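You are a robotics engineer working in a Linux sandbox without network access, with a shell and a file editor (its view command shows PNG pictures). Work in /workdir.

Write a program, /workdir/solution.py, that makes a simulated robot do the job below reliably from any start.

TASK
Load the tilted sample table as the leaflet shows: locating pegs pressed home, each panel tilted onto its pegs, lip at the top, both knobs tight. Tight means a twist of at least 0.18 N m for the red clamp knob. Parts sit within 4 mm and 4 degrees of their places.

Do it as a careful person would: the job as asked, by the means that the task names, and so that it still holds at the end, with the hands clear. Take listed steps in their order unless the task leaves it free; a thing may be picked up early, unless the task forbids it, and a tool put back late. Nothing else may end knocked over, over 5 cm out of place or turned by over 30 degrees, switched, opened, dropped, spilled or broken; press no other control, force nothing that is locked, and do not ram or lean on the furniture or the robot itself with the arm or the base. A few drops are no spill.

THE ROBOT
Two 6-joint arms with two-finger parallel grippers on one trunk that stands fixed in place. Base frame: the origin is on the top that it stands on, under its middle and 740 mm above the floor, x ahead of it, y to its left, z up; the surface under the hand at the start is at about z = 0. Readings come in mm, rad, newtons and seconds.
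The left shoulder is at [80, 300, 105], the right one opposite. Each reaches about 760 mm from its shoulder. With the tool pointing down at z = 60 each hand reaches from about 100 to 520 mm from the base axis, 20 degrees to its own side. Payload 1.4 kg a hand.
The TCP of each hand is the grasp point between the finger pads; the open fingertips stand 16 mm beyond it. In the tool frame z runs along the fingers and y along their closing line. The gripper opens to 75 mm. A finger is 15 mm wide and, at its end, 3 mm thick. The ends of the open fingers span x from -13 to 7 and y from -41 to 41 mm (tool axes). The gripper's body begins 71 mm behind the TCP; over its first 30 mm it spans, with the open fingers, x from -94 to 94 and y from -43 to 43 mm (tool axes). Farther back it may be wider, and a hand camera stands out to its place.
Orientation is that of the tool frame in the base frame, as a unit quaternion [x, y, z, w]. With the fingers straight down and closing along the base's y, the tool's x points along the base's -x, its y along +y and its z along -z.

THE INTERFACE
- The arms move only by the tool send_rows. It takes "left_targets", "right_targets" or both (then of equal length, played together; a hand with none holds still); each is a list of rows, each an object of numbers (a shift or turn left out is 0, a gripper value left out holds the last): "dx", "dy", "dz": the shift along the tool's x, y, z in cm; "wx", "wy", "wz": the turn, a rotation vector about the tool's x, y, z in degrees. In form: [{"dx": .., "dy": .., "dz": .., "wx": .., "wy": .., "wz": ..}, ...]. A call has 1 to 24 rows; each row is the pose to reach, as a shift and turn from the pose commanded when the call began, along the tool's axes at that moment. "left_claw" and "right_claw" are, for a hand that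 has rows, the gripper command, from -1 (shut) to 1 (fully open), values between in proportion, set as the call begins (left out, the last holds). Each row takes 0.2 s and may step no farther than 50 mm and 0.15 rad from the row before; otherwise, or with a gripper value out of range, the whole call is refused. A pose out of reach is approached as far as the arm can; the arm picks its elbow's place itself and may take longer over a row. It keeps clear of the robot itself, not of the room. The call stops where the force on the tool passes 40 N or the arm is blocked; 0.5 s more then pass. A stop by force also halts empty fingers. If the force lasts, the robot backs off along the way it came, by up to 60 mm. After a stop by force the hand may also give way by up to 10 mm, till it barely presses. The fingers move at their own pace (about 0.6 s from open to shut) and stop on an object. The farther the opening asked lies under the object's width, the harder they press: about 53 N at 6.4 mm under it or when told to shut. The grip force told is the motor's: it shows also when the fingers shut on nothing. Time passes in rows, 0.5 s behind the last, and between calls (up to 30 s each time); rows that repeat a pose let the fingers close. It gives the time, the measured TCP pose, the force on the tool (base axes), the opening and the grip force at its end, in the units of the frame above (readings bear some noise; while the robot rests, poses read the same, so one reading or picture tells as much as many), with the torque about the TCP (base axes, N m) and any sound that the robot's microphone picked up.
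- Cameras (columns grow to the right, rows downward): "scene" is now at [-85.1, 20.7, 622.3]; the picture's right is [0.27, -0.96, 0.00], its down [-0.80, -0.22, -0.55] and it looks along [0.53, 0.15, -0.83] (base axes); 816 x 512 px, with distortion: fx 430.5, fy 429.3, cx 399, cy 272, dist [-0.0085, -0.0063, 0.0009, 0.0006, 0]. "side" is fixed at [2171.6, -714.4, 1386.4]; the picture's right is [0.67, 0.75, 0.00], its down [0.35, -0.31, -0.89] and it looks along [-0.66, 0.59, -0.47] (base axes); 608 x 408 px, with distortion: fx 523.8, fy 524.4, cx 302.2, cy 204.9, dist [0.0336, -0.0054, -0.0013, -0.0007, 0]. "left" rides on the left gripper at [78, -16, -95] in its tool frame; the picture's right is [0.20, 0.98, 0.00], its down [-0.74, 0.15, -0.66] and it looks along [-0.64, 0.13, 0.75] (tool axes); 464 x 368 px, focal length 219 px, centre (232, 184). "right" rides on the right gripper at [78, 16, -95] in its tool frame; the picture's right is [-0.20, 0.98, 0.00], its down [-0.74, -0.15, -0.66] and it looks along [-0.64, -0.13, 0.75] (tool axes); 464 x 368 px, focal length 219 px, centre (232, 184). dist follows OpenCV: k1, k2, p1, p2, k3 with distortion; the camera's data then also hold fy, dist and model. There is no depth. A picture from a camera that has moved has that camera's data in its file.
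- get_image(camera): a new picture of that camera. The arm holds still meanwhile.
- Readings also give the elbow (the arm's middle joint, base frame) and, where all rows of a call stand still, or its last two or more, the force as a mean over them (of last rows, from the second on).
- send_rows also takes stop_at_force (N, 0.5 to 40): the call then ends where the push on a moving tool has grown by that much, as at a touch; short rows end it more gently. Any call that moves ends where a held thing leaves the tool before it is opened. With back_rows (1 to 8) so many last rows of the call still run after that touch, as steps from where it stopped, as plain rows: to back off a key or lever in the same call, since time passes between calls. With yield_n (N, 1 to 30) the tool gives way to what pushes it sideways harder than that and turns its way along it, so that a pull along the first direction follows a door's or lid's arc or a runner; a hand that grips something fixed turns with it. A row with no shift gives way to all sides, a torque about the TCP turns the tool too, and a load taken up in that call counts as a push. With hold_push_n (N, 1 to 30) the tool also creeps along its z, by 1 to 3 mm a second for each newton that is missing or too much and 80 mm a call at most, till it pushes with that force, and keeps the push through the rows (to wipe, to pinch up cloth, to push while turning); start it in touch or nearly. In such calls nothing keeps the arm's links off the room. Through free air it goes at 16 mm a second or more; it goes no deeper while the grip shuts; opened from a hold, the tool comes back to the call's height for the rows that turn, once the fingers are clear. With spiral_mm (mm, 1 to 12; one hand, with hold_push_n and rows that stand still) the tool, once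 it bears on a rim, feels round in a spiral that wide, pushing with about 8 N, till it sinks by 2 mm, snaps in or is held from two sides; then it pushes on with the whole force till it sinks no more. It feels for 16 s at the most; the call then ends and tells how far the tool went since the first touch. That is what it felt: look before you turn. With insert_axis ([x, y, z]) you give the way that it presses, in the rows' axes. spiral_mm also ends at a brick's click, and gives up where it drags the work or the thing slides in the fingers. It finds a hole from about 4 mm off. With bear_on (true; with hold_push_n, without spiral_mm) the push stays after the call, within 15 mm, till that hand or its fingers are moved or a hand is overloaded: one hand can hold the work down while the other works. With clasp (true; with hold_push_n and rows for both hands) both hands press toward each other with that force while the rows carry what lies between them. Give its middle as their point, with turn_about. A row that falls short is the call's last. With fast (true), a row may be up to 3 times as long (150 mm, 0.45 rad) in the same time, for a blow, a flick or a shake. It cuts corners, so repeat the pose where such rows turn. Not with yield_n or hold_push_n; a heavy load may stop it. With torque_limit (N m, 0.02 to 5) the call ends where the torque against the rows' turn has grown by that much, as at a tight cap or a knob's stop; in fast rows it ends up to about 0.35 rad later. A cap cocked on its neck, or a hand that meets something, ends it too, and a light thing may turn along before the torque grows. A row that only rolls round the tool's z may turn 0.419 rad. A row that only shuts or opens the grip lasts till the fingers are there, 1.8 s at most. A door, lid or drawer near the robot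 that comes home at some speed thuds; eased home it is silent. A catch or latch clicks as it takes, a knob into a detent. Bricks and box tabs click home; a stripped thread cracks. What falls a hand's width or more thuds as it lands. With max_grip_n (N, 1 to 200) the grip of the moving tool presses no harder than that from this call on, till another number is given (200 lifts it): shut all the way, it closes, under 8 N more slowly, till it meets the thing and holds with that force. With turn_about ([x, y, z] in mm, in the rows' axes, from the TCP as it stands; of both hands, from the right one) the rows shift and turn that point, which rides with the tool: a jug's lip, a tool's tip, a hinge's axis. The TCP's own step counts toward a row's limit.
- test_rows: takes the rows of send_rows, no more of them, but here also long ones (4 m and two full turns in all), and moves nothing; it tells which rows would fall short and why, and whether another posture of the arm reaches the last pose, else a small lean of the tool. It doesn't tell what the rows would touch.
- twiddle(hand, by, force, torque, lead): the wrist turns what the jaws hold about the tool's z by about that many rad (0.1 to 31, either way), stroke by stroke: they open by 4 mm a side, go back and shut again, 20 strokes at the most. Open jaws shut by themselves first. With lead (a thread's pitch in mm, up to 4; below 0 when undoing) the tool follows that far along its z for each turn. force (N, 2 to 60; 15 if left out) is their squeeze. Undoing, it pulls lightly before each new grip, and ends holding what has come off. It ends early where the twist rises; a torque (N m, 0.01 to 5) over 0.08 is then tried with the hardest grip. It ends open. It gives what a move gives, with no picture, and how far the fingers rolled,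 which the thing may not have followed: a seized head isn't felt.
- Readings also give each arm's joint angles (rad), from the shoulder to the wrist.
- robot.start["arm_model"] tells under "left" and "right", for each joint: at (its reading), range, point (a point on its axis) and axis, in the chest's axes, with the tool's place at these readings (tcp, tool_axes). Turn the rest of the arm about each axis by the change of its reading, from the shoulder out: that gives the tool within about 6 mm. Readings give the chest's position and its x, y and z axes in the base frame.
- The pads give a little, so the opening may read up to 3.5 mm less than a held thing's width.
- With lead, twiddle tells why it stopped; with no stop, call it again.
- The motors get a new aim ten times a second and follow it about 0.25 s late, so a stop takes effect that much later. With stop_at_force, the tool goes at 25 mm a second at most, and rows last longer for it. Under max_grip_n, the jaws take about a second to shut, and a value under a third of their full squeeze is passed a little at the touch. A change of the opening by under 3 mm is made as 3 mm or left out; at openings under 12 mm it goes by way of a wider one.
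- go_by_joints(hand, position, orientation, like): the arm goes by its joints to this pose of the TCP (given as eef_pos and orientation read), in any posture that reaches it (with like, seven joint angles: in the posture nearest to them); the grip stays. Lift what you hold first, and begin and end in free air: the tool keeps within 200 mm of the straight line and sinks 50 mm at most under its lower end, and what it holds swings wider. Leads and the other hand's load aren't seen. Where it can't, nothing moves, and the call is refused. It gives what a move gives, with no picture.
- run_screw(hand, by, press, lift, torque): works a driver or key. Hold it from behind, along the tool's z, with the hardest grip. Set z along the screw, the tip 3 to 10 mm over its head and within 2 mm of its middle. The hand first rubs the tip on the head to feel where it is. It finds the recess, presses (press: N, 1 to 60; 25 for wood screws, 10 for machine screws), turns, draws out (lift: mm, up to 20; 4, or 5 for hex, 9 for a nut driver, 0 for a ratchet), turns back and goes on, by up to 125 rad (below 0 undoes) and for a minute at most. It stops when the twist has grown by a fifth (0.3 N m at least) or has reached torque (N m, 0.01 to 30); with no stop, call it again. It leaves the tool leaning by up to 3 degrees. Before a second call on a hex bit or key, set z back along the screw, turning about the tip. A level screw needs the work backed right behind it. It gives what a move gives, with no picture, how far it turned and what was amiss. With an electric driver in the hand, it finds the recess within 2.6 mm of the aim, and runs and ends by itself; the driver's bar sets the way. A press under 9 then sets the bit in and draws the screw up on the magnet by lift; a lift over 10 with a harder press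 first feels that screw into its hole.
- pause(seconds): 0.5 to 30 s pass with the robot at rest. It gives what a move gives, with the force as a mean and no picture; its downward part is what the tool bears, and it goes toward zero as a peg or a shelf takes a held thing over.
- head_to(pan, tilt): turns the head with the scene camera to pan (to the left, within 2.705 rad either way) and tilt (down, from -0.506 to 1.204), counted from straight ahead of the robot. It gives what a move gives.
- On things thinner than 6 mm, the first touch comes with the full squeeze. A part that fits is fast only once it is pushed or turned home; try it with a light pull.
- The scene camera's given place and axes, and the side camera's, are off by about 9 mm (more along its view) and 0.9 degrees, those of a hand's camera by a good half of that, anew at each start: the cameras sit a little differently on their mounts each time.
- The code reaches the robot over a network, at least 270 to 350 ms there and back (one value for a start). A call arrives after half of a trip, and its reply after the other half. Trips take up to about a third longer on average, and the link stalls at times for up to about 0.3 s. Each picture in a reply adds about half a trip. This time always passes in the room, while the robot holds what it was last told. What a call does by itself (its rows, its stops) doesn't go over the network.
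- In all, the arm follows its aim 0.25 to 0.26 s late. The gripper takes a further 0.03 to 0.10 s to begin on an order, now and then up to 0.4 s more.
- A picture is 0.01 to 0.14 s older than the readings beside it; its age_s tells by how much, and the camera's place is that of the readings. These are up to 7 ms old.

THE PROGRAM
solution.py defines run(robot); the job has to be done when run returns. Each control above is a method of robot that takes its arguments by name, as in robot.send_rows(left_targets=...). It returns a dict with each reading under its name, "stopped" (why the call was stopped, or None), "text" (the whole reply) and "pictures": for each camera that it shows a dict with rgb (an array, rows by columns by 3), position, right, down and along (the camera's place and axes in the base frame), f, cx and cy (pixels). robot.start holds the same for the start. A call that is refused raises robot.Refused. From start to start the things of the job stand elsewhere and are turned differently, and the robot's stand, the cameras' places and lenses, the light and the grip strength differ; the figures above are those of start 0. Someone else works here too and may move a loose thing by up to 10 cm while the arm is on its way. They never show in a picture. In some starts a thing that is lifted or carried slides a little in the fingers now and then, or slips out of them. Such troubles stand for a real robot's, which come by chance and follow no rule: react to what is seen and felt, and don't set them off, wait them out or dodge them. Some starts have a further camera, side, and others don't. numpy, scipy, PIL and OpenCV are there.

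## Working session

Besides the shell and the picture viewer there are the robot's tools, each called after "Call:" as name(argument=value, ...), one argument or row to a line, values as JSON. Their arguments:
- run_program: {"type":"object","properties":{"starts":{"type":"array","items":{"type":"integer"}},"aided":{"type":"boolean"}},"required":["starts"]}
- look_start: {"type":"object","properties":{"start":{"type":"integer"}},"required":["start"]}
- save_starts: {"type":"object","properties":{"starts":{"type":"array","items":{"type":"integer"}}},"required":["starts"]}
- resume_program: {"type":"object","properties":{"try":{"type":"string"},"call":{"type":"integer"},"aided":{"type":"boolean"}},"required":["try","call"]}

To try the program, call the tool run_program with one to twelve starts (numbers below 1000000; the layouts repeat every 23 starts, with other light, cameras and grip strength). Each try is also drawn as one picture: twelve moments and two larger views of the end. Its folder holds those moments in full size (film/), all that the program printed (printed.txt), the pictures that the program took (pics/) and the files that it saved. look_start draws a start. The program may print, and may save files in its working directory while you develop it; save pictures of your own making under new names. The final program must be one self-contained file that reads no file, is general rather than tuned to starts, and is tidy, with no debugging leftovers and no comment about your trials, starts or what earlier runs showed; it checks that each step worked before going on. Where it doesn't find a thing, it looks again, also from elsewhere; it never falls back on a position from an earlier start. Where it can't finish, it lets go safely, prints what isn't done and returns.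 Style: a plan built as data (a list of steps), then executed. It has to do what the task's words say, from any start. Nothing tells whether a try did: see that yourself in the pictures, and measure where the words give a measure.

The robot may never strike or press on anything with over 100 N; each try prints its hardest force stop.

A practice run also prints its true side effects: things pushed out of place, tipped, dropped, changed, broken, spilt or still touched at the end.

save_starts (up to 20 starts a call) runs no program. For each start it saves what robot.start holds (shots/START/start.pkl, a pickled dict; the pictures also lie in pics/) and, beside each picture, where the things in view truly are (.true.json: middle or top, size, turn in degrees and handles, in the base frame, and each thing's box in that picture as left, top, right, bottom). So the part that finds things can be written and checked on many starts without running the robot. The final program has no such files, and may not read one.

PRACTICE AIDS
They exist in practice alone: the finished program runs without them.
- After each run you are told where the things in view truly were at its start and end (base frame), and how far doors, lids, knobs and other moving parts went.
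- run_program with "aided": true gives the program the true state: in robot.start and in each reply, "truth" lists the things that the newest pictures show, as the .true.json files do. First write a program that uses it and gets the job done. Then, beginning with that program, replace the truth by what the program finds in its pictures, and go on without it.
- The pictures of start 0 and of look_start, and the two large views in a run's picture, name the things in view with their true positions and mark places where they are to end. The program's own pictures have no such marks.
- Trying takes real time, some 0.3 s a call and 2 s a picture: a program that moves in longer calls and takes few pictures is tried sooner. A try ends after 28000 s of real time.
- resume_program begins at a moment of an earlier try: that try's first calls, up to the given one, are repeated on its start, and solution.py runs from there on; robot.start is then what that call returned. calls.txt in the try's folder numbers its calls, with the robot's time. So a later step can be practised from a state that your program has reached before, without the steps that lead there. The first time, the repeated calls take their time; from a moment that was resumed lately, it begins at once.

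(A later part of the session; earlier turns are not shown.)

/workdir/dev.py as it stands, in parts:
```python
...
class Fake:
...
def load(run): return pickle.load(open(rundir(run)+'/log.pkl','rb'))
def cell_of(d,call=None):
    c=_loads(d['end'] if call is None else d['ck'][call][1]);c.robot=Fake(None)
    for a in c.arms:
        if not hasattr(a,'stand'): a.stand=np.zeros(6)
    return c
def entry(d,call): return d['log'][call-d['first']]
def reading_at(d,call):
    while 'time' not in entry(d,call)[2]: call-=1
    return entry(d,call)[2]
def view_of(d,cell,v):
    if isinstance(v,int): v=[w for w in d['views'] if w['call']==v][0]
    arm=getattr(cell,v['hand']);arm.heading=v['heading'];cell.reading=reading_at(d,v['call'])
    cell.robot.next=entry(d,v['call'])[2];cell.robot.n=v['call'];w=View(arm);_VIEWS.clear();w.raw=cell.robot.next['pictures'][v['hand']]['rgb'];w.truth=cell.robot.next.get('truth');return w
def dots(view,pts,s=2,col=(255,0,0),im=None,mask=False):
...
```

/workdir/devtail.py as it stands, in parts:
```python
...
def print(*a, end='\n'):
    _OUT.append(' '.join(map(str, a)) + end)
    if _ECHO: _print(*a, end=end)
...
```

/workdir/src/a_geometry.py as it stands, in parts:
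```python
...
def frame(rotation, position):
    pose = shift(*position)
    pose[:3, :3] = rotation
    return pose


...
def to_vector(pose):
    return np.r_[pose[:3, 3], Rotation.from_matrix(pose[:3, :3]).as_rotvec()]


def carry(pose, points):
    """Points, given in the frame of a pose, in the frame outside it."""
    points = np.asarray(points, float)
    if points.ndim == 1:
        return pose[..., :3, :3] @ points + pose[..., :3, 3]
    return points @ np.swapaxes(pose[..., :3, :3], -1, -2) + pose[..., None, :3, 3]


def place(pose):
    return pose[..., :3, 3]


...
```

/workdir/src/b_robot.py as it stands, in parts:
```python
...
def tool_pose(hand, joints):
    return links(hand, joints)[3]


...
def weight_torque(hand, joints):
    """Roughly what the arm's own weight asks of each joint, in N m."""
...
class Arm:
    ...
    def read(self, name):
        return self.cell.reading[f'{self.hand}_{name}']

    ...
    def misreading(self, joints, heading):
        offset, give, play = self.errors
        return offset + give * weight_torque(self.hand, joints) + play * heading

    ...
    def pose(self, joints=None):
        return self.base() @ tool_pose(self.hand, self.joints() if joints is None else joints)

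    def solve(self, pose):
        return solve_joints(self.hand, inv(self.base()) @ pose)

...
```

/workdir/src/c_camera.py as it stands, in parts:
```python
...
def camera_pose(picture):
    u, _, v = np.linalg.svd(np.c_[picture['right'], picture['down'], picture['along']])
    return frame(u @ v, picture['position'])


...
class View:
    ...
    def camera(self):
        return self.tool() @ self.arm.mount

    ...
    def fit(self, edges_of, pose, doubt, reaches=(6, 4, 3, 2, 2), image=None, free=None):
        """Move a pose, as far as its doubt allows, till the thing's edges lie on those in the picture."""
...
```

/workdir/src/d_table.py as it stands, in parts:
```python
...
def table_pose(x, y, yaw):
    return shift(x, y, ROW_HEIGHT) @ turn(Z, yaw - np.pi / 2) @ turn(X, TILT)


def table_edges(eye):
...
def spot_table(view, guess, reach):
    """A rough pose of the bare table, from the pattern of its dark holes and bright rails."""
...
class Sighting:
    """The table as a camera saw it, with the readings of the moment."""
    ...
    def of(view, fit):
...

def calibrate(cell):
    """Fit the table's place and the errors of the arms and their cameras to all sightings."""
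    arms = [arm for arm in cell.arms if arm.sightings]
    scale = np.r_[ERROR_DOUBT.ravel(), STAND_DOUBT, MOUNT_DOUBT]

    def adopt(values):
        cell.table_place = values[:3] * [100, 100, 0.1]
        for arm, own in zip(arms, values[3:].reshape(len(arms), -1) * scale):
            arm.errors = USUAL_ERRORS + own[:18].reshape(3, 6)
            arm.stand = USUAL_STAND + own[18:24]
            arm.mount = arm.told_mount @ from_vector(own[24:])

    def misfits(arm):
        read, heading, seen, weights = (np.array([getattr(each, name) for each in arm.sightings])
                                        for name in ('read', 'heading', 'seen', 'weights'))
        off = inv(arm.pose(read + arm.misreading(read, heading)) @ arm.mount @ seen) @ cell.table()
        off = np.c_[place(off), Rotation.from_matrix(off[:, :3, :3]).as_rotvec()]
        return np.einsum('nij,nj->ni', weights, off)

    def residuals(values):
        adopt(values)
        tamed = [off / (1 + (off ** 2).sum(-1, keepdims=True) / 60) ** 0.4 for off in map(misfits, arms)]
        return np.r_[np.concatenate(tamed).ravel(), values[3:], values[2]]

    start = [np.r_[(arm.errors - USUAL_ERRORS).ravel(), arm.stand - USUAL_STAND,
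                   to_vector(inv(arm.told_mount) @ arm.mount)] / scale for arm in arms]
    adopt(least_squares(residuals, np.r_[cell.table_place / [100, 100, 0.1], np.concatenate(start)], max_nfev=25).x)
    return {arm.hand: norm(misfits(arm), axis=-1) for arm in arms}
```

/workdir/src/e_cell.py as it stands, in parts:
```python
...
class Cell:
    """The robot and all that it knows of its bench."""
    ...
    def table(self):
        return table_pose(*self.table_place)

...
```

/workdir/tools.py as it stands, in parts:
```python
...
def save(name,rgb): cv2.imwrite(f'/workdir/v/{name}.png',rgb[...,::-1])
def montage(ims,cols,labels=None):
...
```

View /workdir/v/a.png

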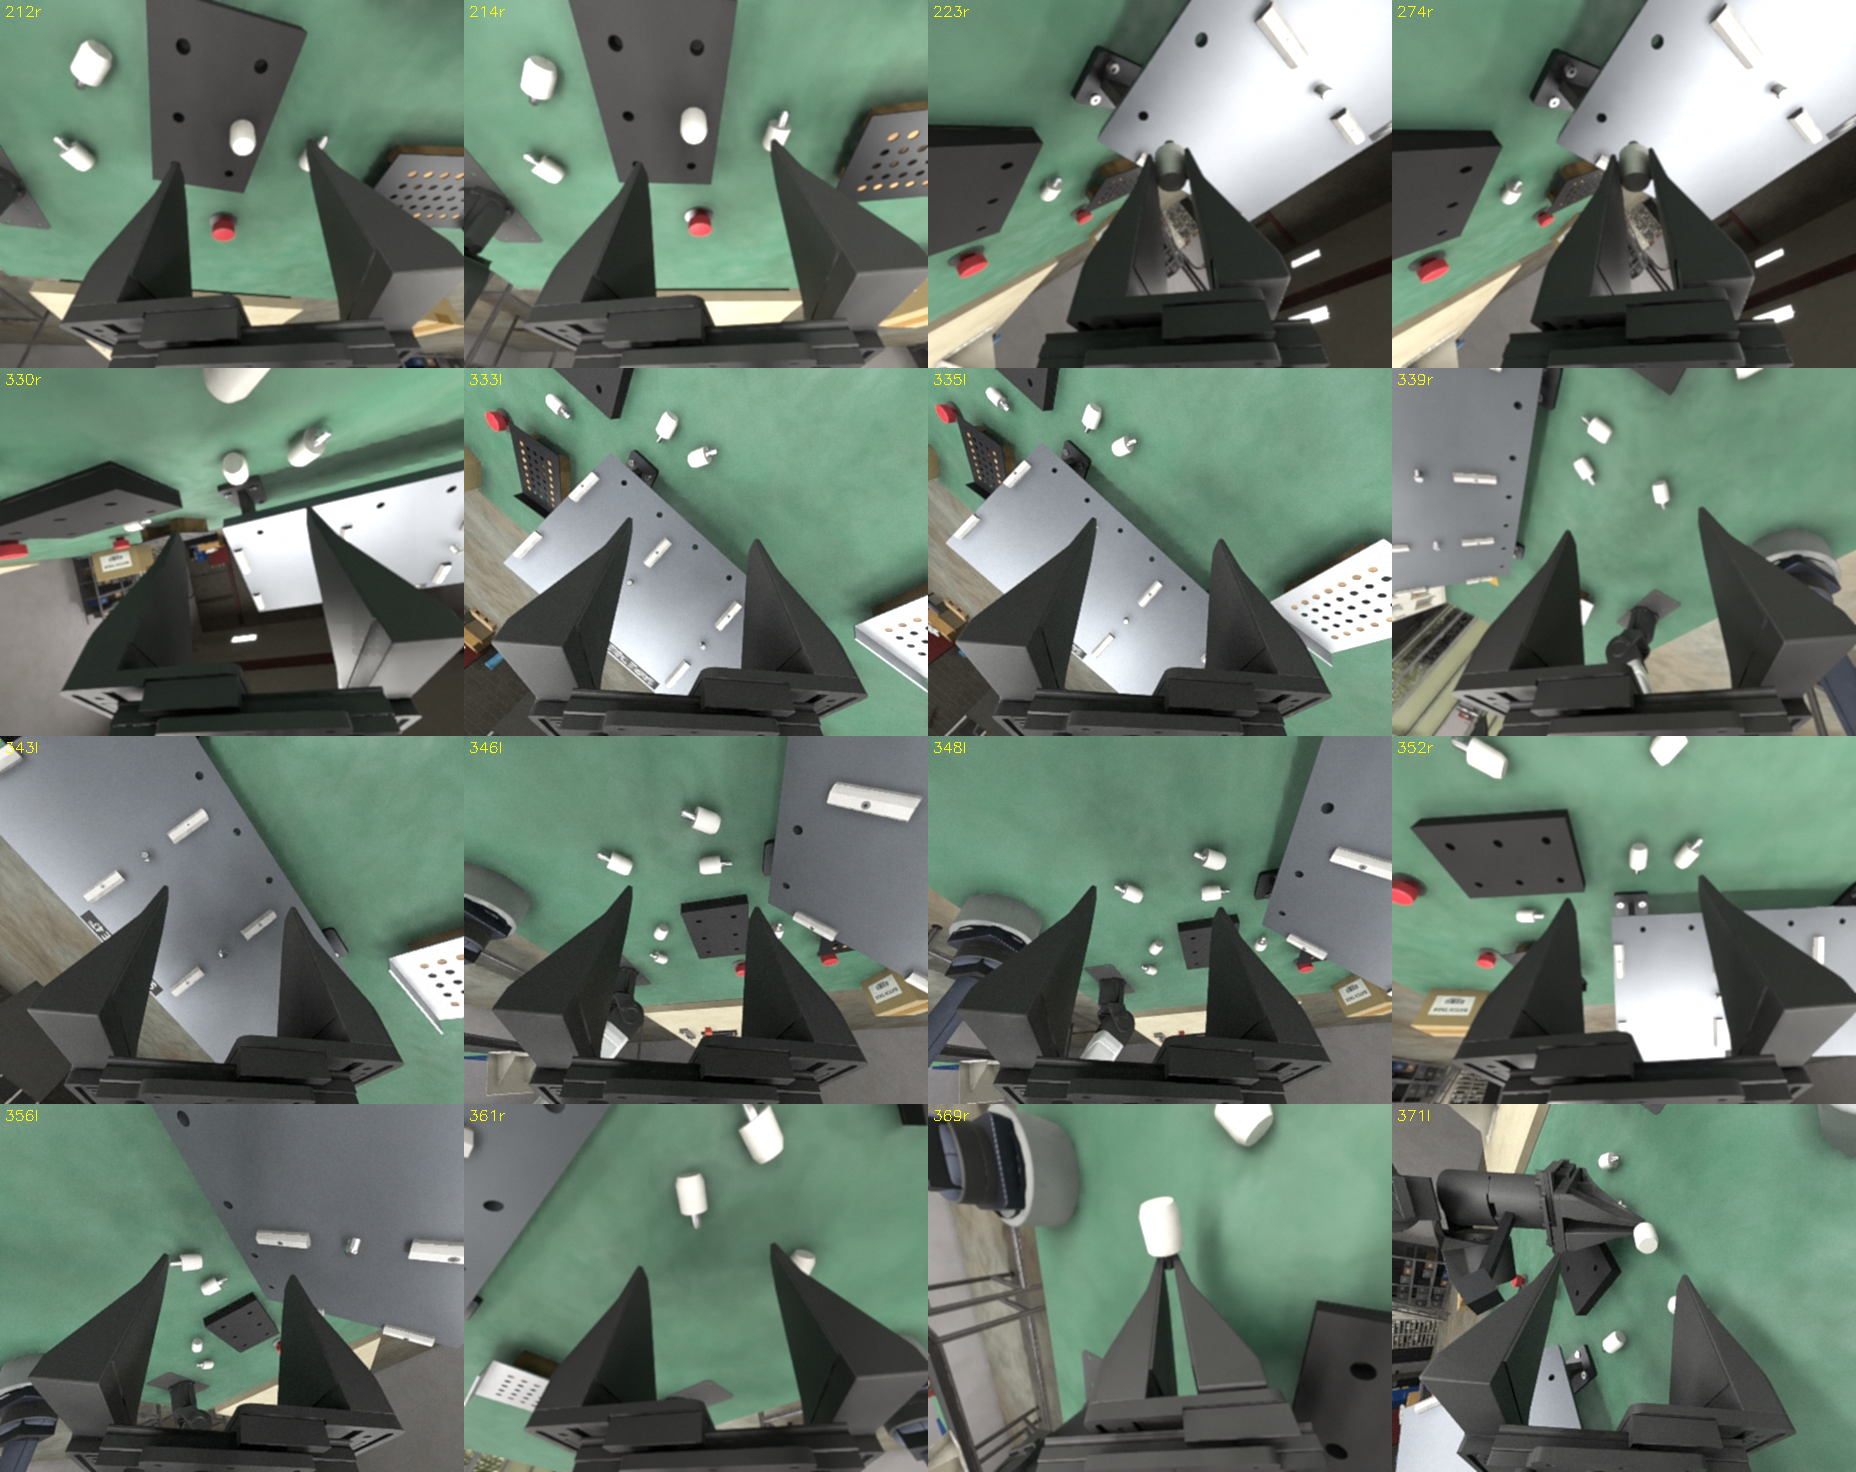

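```bash
cd /workdir && export OMP_NUM_THREADS=1 && head -7 runs/041_start4/out.txt | cut -c1-300; cat > t9.py <<'E'
from dev import *
d=load(sys.argv[1]);c=cell_of(d)
print([len(a.sightings) for a in c.arms],c.misfits)
ks=sorted(d['ck']);vs=[v for v in d['views'] if v['call']<=ks[1] or ks[2]<v['call']<=ks[3]]
ims=[]
for v in vs:
    w=view_of(d,c,v);ims.append(dots(w,carry(c.table(),table_edges(place(inv(c.table())@w.camera())).points),1))
    print(v['call'],any(np.allclose(s.read,v['read']) for s in w.arm.sightings),end='; ')
save('a',montage(ims[:16],4,[f"{v['call']}{v['hand'][0]}" for v in vs]))
E
python3 t9.py 41_4
```

```text
--- study the table with the left hand call 0 t 0.0 real 0
--- survey the left of the bench call 19 t 42.6 real 62
--- study the table with the right hand call 29 t 67.5 real 110
--- survey the right of the bench call 48 t 111.5 real 194
--- find all parts call 64 t 148.9 real 253
--- press peg 6 home call 210 t 546.5 real 716
[384.13 175.04   0.13] 528.0 [('sil', [225.0, 391.0, 26.0]), ('blo', [308.0, -128.0, 14.0]), ('peg', [190.0, -211.0, 10.0]), ('bla', [567.0, -130.0, 11.0]), ('gol', [488.0, 408.0, 40.0]), ('kno', [363.0, -277.0, 18.0]), ('kno', [537.0, -249.0, 16.0]), ('peg', [409.0, -137.0, 10.0]), ('peg', [219.0, 
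[3, 1] {'left': array([ 5.28, 48.6 ,  2.53]), 'right': array([1.02])}
3 True; 5 True; 7 True; 9 False; 11 False; 13 False; 15 False; 17 False; 19 False; 32 False; 35 False; 38 False; 40 False; 42 False; 44 False; 46 False; 48 True; 
```

View /workdir/v/a.png

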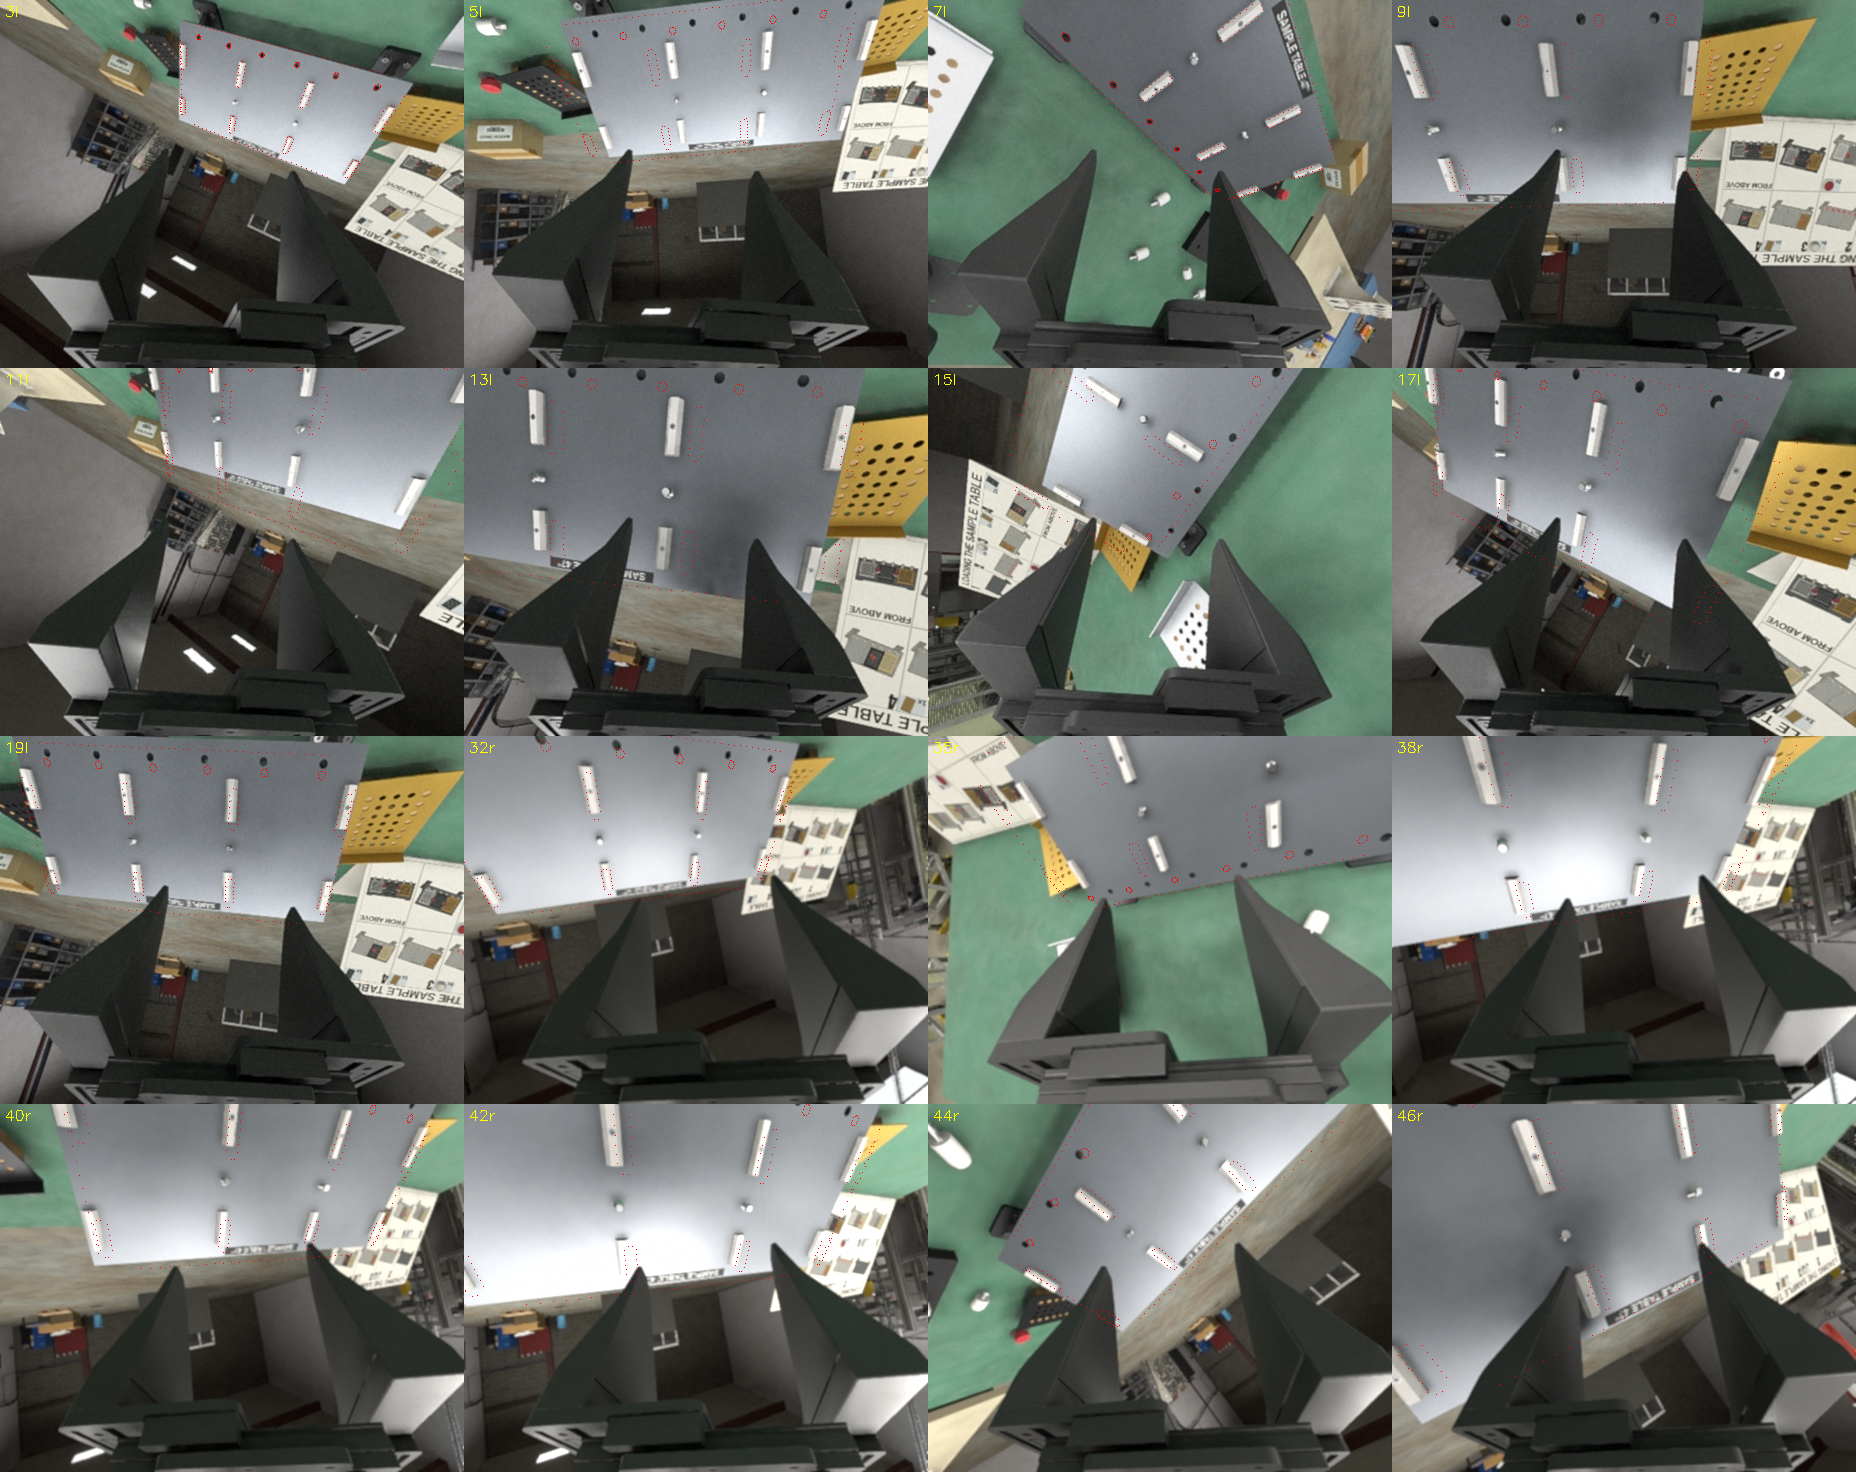

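```bash
cd /workdir && export OMP_NUM_THREADS=1 && cat > t10.py <<'E'
from dev import *
import glob
d=load('41_4');c=cell_of(d)
for v in d['views'][:3]:
    r=reading_at(d,v['call']);p=entry(d,v['call'])[2]['pictures']['left']
    print(v['read'].round(3),np.delete(r['left_joint angles'],2),p.get('age_s'),[k for k in entry(d,v['call'])[2]])
np.set_printoptions(precision=3)
print(c.left.errors*1000,c.left.stand,to_vector(inv(c.left.told_mount)@c.left.mount))
c0=Cell(Fake(d['log'][0][2]))
for s in c.left.sightings:
    a=c0.left;T=a.pose(s.read+a.misreading(s.read,s.heading))@a.mount@s.seen
    print(to_vector(inv(table_pose(382,150,0))@T))
# how much the arm moves between the end of a call and the picture
o=[]
for f in sorted(glob.glob('runs/04[01]_start*')):
    d=pickle.load(open(f+'/log.pkl','rb'))
    for v in d['views']:
        r=reading_at(d,v['call']);h=v['hand']
        m=to_vector(inv(tool_pose(h,np.delete(r[h+'_joint angles'],2)))@tool_pose(h,v['read']))
        o.append((round(norm(m[:3]),1),round(norm(m[3:])*1000),f[5:],v['call']))
o.sort();print(len(o),o[len(o)//2],o[len(o)*9//10],o[-12:])
E
python3 t10.py
```

```text
[ 0.96 -0.89  1.82  1.36  1.86  0.56] [ 0.97 -0.88  1.81  1.36  1.88  0.56] 0.097 ['stopped', 'text', 'taken', 'pictures']
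[ 0.82 -0.11  1.38  1.47  2.03  0.45] [ 0.82 -0.11  1.38  1.47  2.03  0.45] 0.116 ['stopped', 'text', 'taken', 'pictures']
[ 0.5  -0.58  2.09  1.08  1.76 -2.04] [ 0.51 -0.59  2.09  1.09  1.77 -2.03] 0.114 ['stopped', 'text', 'taken', 'pictures']
[[ 21.993  -4.717  -8.711  -1.105  93.651 112.064]
 [ -0.      0.241   0.148   3.967  10.612  -0.   ]
 [ -3.057  -0.246   0.207  -0.272  -0.579  -0.408]] [-8.14  -4.231 -5.719 -0.001 -0.016 -0.   ] [ 1.255  1.511 -5.89  -0.008  0.02   0.013]
[ -2.581 -13.092  -9.959  -0.009   0.019  -0.061]
[-43.868 -26.584  -7.935  -0.128   0.063  -0.015]
[-16.173 -24.183 -12.054  -0.08    0.043  -0.012]
1070 (np.float64(1.1), 4, '041_start6', 62) (np.float64(2.3), 2, '041_start8', 67) [(np.float64(3.1), 1, '041_start8', 265), (np.float64(3.1), 4, '040_start3', 343), (np.float64(3.2), 0, '041_start7', 107), (np.float64(3.2), 2, '041_start8', 65), (np.float64(3.2), 3, '041_start10', 63), (np.float64(3.2), 3, '041_start7', 8), (np.float64(3.2), 4, '040_start3', 178), (np.float64(3.3), 4, '041_start9', 73), (np.float64(3.5), 3, '041_start8', 36), (np.float64(3.7), 3, '041_start10', 36), (np.float64(3.7), 3, '041_start10', 183), (np.float64(3.7), 4, '041_start10', 65)]
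```

```bash
cd /workdir && export OMP_NUM_THREADS=1 && cat > t10.py <<'E'
from dev import *
d=load('41_4');c=cell_of(d);ims=[];np.set_printoptions(precision=3)
for v,s in zip(d['views'],c.left.sightings):
    w=view_of(d,c,v);T=w.camera()@s.seen;ims.append(dots(w,carry(T,table_edges(place(inv(s.seen))).points),2)[:440])
c0=Cell(Fake(d['log'][0][2]));c0.table_place=np.array([382,150.,0]);a=c0.left
for v in d['views'][:9]:
    w=view_of(d,c0,v);g=spot_table(w,c0.table(),np.array([60,60]));fit=w.fit(table_edges, g, [30] * 3 + [0.1] * 3, (8, 6, 4, 3, 2, 2))
    print(v['call'],fit.agreeing,round(fit.share,2),to_vector(inv(c0.table())@fit.pose))
    if fit.share>.7: a.sightings.append(Sighting.of(w,fit))
print(calibrate(c0),c0.table_place,a.errors*1000,a.stand)
save('a',montage(ims,2))
E
python3 t10.py
```

```text
3 253 0.89 [ -2.586 -13.095  -9.938  -0.009   0.019  -0.061]
5 258 0.95 [-43.862 -26.588  -7.952  -0.128   0.063  -0.015]
7 197 0.94 [-16.159 -24.155 -12.034  -0.08    0.043  -0.012]
9 131 0.86 [  1.435 -10.518   0.619  -0.084   0.012   0.02 ]
11 118 0.84 [ 15.005 -15.352   8.821  -0.102  -0.021   0.046]
13 148 0.89 [ 2.182 -4.538  6.79  -0.089  0.016  0.021]
15 139 0.91 [  3.066 -17.197 -19.015  -0.103  -0.012   0.044]
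17 160 0.86 [11.45  -0.471  6.913 -0.1   -0.014  0.044]
19 243 0.92 [ -3.37  -17.987   1.025  -0.084   0.019   0.014]
{'left': array([50.197, 46.552,  1.904,  1.181,  2.006,  1.014,  1.634,  0.566,  1.067])} [406.183 150.964  -0.002] [[ -0.226   2.255 -12.182 -63.109   4.949 -30.162]
 [ -0.      0.568  -0.003   0.579  12.217   0.   ]
 [ -2.775  -0.275   0.125  -0.154  -0.693  -0.646]] [ 5.001 -1.    -2.264 -0.002 -0.008  0.   ]
```

View /workdir/v/a.png

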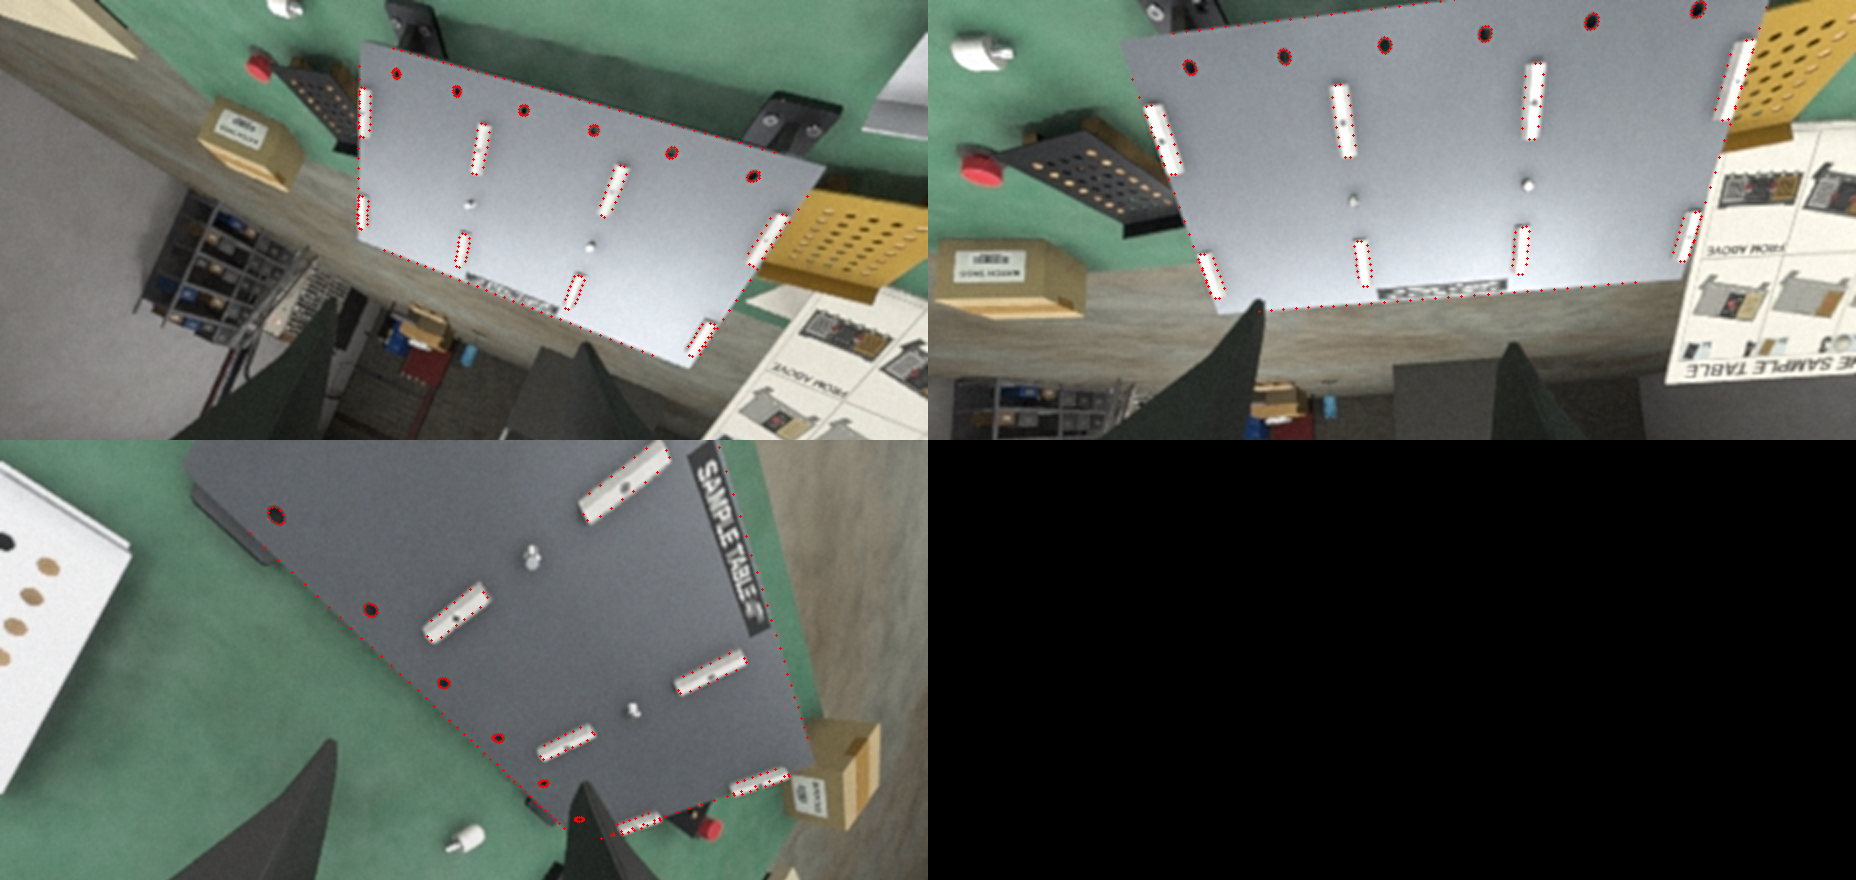

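```bash
cd /workdir && export OMP_NUM_THREADS=1 && cat > t10.py <<'E'
from dev import *
np.set_printoptions(precision=2)
d=load('41_4')
c0=Cell(Fake(d['log'][0][2]));c0.table_place=np.array([382,150.,0]);ks=sorted(d['ck'])
for a,vs in ((c0.left,d['views'][:9]),(c0.right,[v for v in d['views'] if ks[2]<v['call']<=ks[3]])):
  for v in vs:
    w=view_of(d,c0,v);g=spot_table(w,c0.table(),np.array([60,60]));fit=w.fit(table_edges, g, [30] * 3 + [0.1] * 3, (8, 6, 4, 3, 2, 2))
    if fit.share>.7: a.sightings.append(Sighting.of(w,fit))
print(calibrate(c0),c0.table_place)
for a in c0.arms:
  print(a.errors*1000,a.stand)
  for s in a.sightings:
    q=a.solve(c0.table()@inv(s.seen)@inv(a.mount));qm=s.read+a.misreading(s.read,s.heading)
    print(s.read,((q-qm)*1000).round(),weight_torque(a.hand,s.read)[1:5],s.heading)
for k in (2,4,6,8): r=entry(d,k)[2];print(r['left_ft_force'],r['left_moment'],r['left_elbow'],r['left_eef_pos'])
E
python3 t10.py; cat runs/041_start4/printed.txt | tail -5 | cut -c1-300
```

```text
{'left': array([50.15, 46.62,  1.91,  1.19,  2.01,  1.  ,  1.62,  0.58,  1.07]), 'right': array([0.77, 0.67, 2.26, 1.25, 1.1 , 0.7 , 1.34])} [398.59 149.68  -0.  ]
[[  1.85   2.17 -12.09 -63.05   4.85 -30.03]
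 [ -0.     0.58  -0.     0.54  12.23   0.  ]
 [ -2.77  -0.27   0.12  -0.15  -0.7   -0.65]] [-2.22 -1.54 -2.29 -0.   -0.01 -0.  ]
[ 0.96 -0.89  1.82  1.37  1.86  0.56] [-522.   13.   -1.    5. -400. -270.] [-1.93  4.98  1.51 -0.11] [ 1. -1.  1. -1.  1.  1.]
[ 0.82 -0.11  1.38  1.47  2.03  0.45] [107. -11.   8. -12.  94.  66.] [ 4.53  5.55  0.89 -0.25] [-1.  1. -1.  1.  1. -1.]
[ 0.5  -0.58  2.09  1.08  1.76 -2.04] [-13.   5.  -7.   4. -16.  -8.] [ 1.46  6.38  1.18 -0.13] [-1. -1.  1. -1. -1. -1.]
[ 0.08 -0.05  1.57  1.17  1.6  -0.11] [-2.  3. -4.  4. -2. -1.] [ 5.76  6.2   0.99 -0.02] [-1.  1. -1.  1. -1.  1.]
[-0.28 -0.26  1.62  1.27  0.73 -0.49] [ 2.  6. -1. -3. -0. -2.] [3.53 5.87 0.99 0.4 ] [-1. -1.  1.  1. -1. -1.]
[ 0.07  0.34  1.12  1.45  1.39 -0.09] [ -0.   6. -11.   8.   0.  -0.] [8.73 5.73 0.62 0.11] [ 1.  1. -1.  1.  1.  1.]
[-0.19 -1.11  2.67  0.61  1.28  1.82] [-24.  -3.  10. -10. -28. -13.] [-1.07  6.92  1.64  0.12] [-1. -1.  1. -1. -1.  1.]
[-0.27  0.05  1.61  1.16  0.92 -0.34] [-0. -2.  5. -4. -1.  0.] [6.61 6.12 0.74 0.36] [-1.  1. -1.  1. -1. -1.]
[ 0.18 -0.14  1.46  1.33  1.52  0.  ] [ -2.  10. -13.   8.  -3.  -2.] [4.65 5.85 1.03 0.03] [ 1. -1. -1.  1.  1.  1.]
[[ -2.25  10.75  -3.72 -19.27  13.79  30.79]
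 [  0.     0.56   0.75   2.61  10.    -0.  ]
 [ -2.45  -0.35  -0.01  -0.28  -0.72  -0.76]] [12.22 -0.46 -2.55 -0.   -0.02 -0.  ]
[1.22 0.34 1.13 0.93 2.06 0.51] [ 2. -1.  5. -5.  4. -1.] [ 9.48  6.49  1.37 -0.21] [ 1.  1. -1. -1.  1.  1.]
[ 1.32  0.53  1.15  0.92  2.28 -2.  ] [-1. -3.  3. -3. -2. -1.] [11.    6.47  1.07 -0.38] [ 1.  1.  1. -1.  1. -1.]
[1.06 0.54 1.01 0.79 1.95 0.38] [  2.   6. -18.  20.   3.   9.] [11.29  6.7   1.45 -0.16] [-1.  1. -1. -1. -1.  1.]
[0.91 0.31 1.1  1.01 1.81 0.3 ] [ 2.  3. -5.  3.  3.  4.] [ 9.12  6.38  1.36 -0.11] [-1. -1.  1.  1. -1. -1.]
[1.08 0.52 0.79 1.26 2.06 1.46] [ -2.   8. -16.  10.  -4.  -2.] [10.35  5.94  1.17 -0.23] [ 1. -1. -1.  1.  1.  1.]
[0.74 0.76 0.59 1.17 1.39 0.54] [-1. -2.  5. -3. -2. -1.] [12.25  6.11  1.25  0.11] [-1.  1. -1. -1. -1. -1.]
[1.   0.54 0.6  1.25 1.53 0.24] [  0.  15. -26.  14.  -0.   3.] [10.28  5.67  1.41  0.03] [ 1. -1.  1.  1.  1. -1.]
[3.0, 1.8, 1.9] [-0.13, -0.06, -0.14] [-44.2, 452.0, 272.7] [157.4, 206.2, 281.5]
[-3.9, 2.4, -7.3] [-0.04, -0.09, 0.11] [53.1, 307.0, 367.0] [278.3, 148.4, 269.2]
[-0.7, -2.9, -0.7] [-0.04, -0.01, 0.12] [-50.1, 362.1, 324.9] [313.8, 238.5, 216.0]
[-3.0, -0.6, -1.9] [0.09, 0.01, -0.05] [67.0, 299.1, 369.0] [373.3, 283.0, 206.3]
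setbacks: ['"press peg 6 home": peg 6 did not go home.', '"press peg 6 home": the peg does not show in the other hand.', '"press peg 6 home": the peg is not where it was seen.', '"press peg 6 home": the peg does not show in the other hand.', '"press peg 6 home": the right hand cannot get at the peg.

calls 466 pictures 141 cpu 147.7
```

View /workdir/runs/041_start4/film.png

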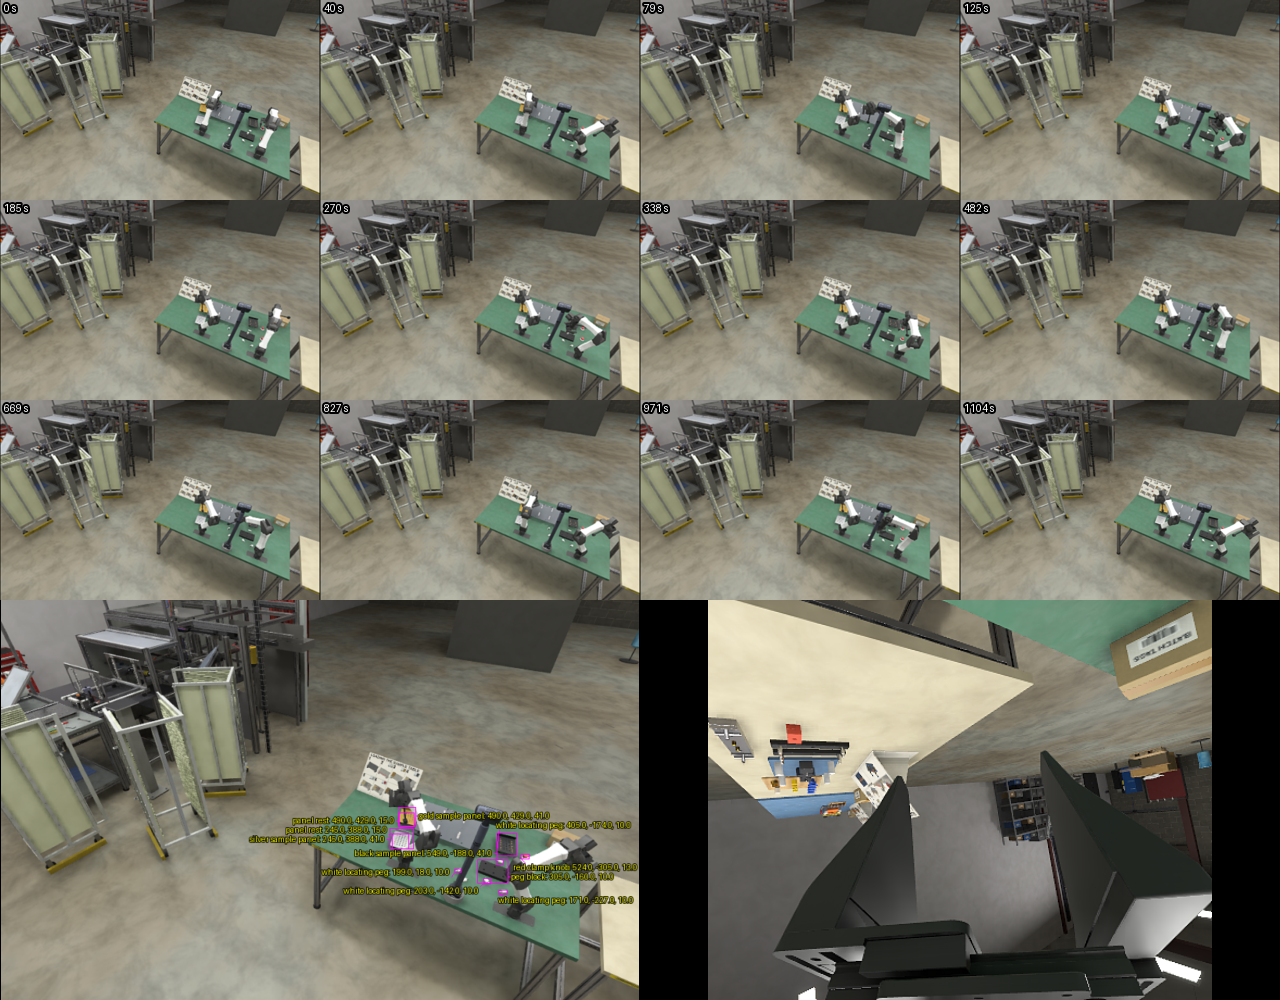

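```bash
cd /workdir && export OMP_NUM_THREADS=1 && cat > t10.py <<'E'
from dev import *
import dev,inspect
np.set_printoptions(precision=2)
src=open('src/d_table.py').read();exec(src[src.index('def calibrate'):].replace('/ 60) ** 0.4','/ 60) ** 0').replace('max_nfev=25','max_nfev=100'),globals())
d=load('41_4')
c0=Cell(Fake(d['log'][0][2]));c0.table_place=np.array([382,150.,0]);ks=sorted(d['ck'])
for a,vs in ((c0.left,d['views'][:9]),):
  for v in vs:
    w=view_of(d,c0,v);g=spot_table(w,c0.table(),np.array([60,60]));fit=w.fit(table_edges, g, [30] * 3 + [0.1] * 3, (8, 6, 4, 3, 2, 2))
    if fit.share>.7: a.sightings.append(Sighting.of(w,fit))
    p=entry(d,v['call'])[2]['pictures']['left'];r=reading_at(d,v['call'])
    rp=frame(Rotation.from_quat(r['left_orientation']).as_matrix(),r['left_eef_pos'])
    print(p['f'],p['cx'],p['age_s'],to_vector(inv(rp@a.told_mount)@camera_pose(p)),entry(d,v['call'])[2]['taken'],r['time'])
print(calibrate(c0),c0.table_place)
for a in c0.arms[:1]:
  print(a.errors*1000,a.stand,to_vector(inv(a.told_mount)@a.mount))
  for s in a.sightings:
    print(s.read,to_vector(inv(c0.table())@a.pose(s.read+a.misreading(s.read,s.heading))@a.mount@s.seen)*[1,1,1,1000,1000,1000])
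for f in sorted(glob.glob('runs/04[01]_start*')):
    c=cell_of(pickle.load(open(f+'/log.pkl','rb')));print(f[5:],c.misfits['left'].round(1),c.misfits['right'].round(1),c.table_place)
E
python3 t10.py
```

```text
219.1 232.0 0.097 [ 1.33 -0.82 -1.13  0.01  0.    0.  ]  6.5
219.1 232.0 0.116 [-0.84 -0.54  0.68 -0.    0.   -0.  ]  9.7
219.1 232.0 0.114 [ 1.17 -2.02 -0.55 -0.    0.    0.  ]  15.9
219.1 232.0 0.106 [ 0.08 -0.34  0.37 -0.    0.    0.  ]  22.1
219.1 232.0 0.089 [ 0.45 -0.47  0.41 -0.    0.    0.  ]  25.5
219.1 232.0 0.095 [ 0.11 -0.11  0.06 -0.    0.    0.  ]  28.7
219.1 232.0 0.112 [-0.94 -1.44 -0.22  0.    0.    0.  ]  34.5
219.1 232.0 0.116 [ 0.31 -0.48  0.43  0.    0.   -0.  ]  40.0
219.1 232.0 0.101 [-0.01 -0.81  0.6  -0.    0.   -0.  ]  42.6
{'left': array([28.25, 29.98,  7.98, 11.49, 10.18,  7.89, 11.29,  6.8 ,  5.94])} [408.38 164.14   0.01]
[[ -1.67  30.97 -23.72 -41.64  40.27 -37.18]
 [ -0.    -1.44  -9.45  25.91   9.02  -0.  ]
 [ -7.5   -0.82   1.01  -2.28  -0.81   0.01]] [  5.    -1.   -12.73  -0.03   0.     0.  ] [-0.53 -3.32 -5.95 -0.01 -0.   -0.  ]
[ 0.96 -0.89  1.82  1.37  1.86  0.56] [ 11.14   6.57  10.32  50.87  -5.12 -22.57]
[ 0.82 -0.11  1.38  1.47  2.03  0.45] [-12.82  -7.49  -3.01 -46.54  -0.14   9.65]
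[ 0.5  -0.58  2.09  1.08  1.76 -2.04] [ -3.47   2.88   4.19 -11.1    6.46  -7.81]
[ 0.08 -0.05  1.57  1.17  1.6  -0.11] [ 4.06  1.95  0.51 17.19  0.24 -4.55]
[-0.28 -0.26  1.62  1.27  0.73 -0.49] [ 0.06 -5.47  0.66 -4.09  2.34  7.16]
[ 0.07  0.34  1.12  1.45  1.39 -0.09] [ 0.77  1.97 -2.72 28.54  3.56  0.01]
[-0.19 -1.11  2.67  0.61  1.28  1.82] [  1.84  -1.8    3.21 -46.24  26.53  19.38]
[-0.27  0.05  1.61  1.16  0.92 -0.34] [ 1.18  0.11 -2.97 10.89  4.27 -5.93]
[ 0.18 -0.14  1.46  1.33  1.52  0.  ] [-1.75  0.67 -0.13 15.27  9.2   4.37]
040_start1 [10.6  1.3  1.   0.6  0.6  0.7  2.   0.8  1.5] [1.1 1.  1.3 1.  1.4 1.2 0.7 0.8] [388.96 152.6    0.  ]
040_start2 [33.9 36.6  0.9  1.6  0.8  0.9  1.8  1.   0.9] [1.1 0.8 1.7 0.8 0.6 0.7 1.3 1.1] [378.66 149.86  -0.  ]
040_start3 [24.8 14.6  1.6  1.6  3.   1.4  1.3  1.   1.5] [0.7 0.7 1.5 1.1 0.9 1.2 0.6 0.9] [344.99 100.69   0.  ]
041_start1 [4.7 2.  1.1 0.7 1.2 0.6 2.  1.2 1.6] [1.1 1.1 0.8 1.2 1.7 1.  1.1 1. ] [389.12 152.45  -0.  ]
041_start10 [2.  1.3 0.9 0.7 0.9 0.7 1.2 0.8 1.5] [1.  0.9 0.8 1.8 0.8 1.6 1.7 1. ] [389.24 147.49  -0.  ]
041_start11 [14.6  1.5  1.1  1.4  2.1  1.2  2.9  1.7  1.4] [0.8 1.  0.9 1.6 0.9 1.9 1.2 0.7] [340.92 103.48   0.  ]
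041_start12 [26.2  1.2  0.5  0.9  0.7  1. ] [0.7 5.4 1.1 0.6 0.7 0.8 1.2 0.7] [386.97  49.48   0.  ]
041_start14 [4.  2.8 1.  2.  1.4 1.3 0.9 1.8] [0.6 1.1 0.6 0.8 0.8 1.  1.1 1. ] [324.95  97.95  -0.01]
041_start22 [3.1 1.6 1.5 1.3 1.8 0.9 1.3 0.8 1.1] [0.9 0.5 1.1 1.8 1.2 0.9 1.1 0.5] [325.6  -1.7  -0. ]
041_start4 [ 5.3 48.6  2.5] [1.] [384.13 175.04   0.13]
041_start5 [20.   1.9  0.9  1.   1.3  0.6  1.8  1.   0.9] [0.8 1.4 0.6 0.8 0.6 0.9 0.8 0.8] [376.14 152.78   0.  ]
041_start6 [34.8 43.8  0.8  1.4  2.6  1.5  0.9  1.6  1.1] [1.  0.6 1.  0.9 0.7 0.9 1.2 0.9] [347.5   98.84  -0.01]
041_start7 [2.9 1.4 0.7 0.6 1.1 0.7 1.2 0.8 1. ] [0.5 0.7 1.  0.8 0.6 0.9 0.4 0.5] [330.68 152.11   0.  ]
041_start8 [41.8 58.3  0.5  0.9  1.1  0.5  0.7] [1.3 0.8 1.  1.1 1.2 1.1 1.1 0.8] [388.31 100.09  -0.  ]
041_start9 [5.4 2.7 0.6 1.4 0.6 1.4 1.6 1. ] [0.6 0.7 0.9 1.2 0.9 0.9 0.4 0.6] [380.71  52.41   0.01]
```

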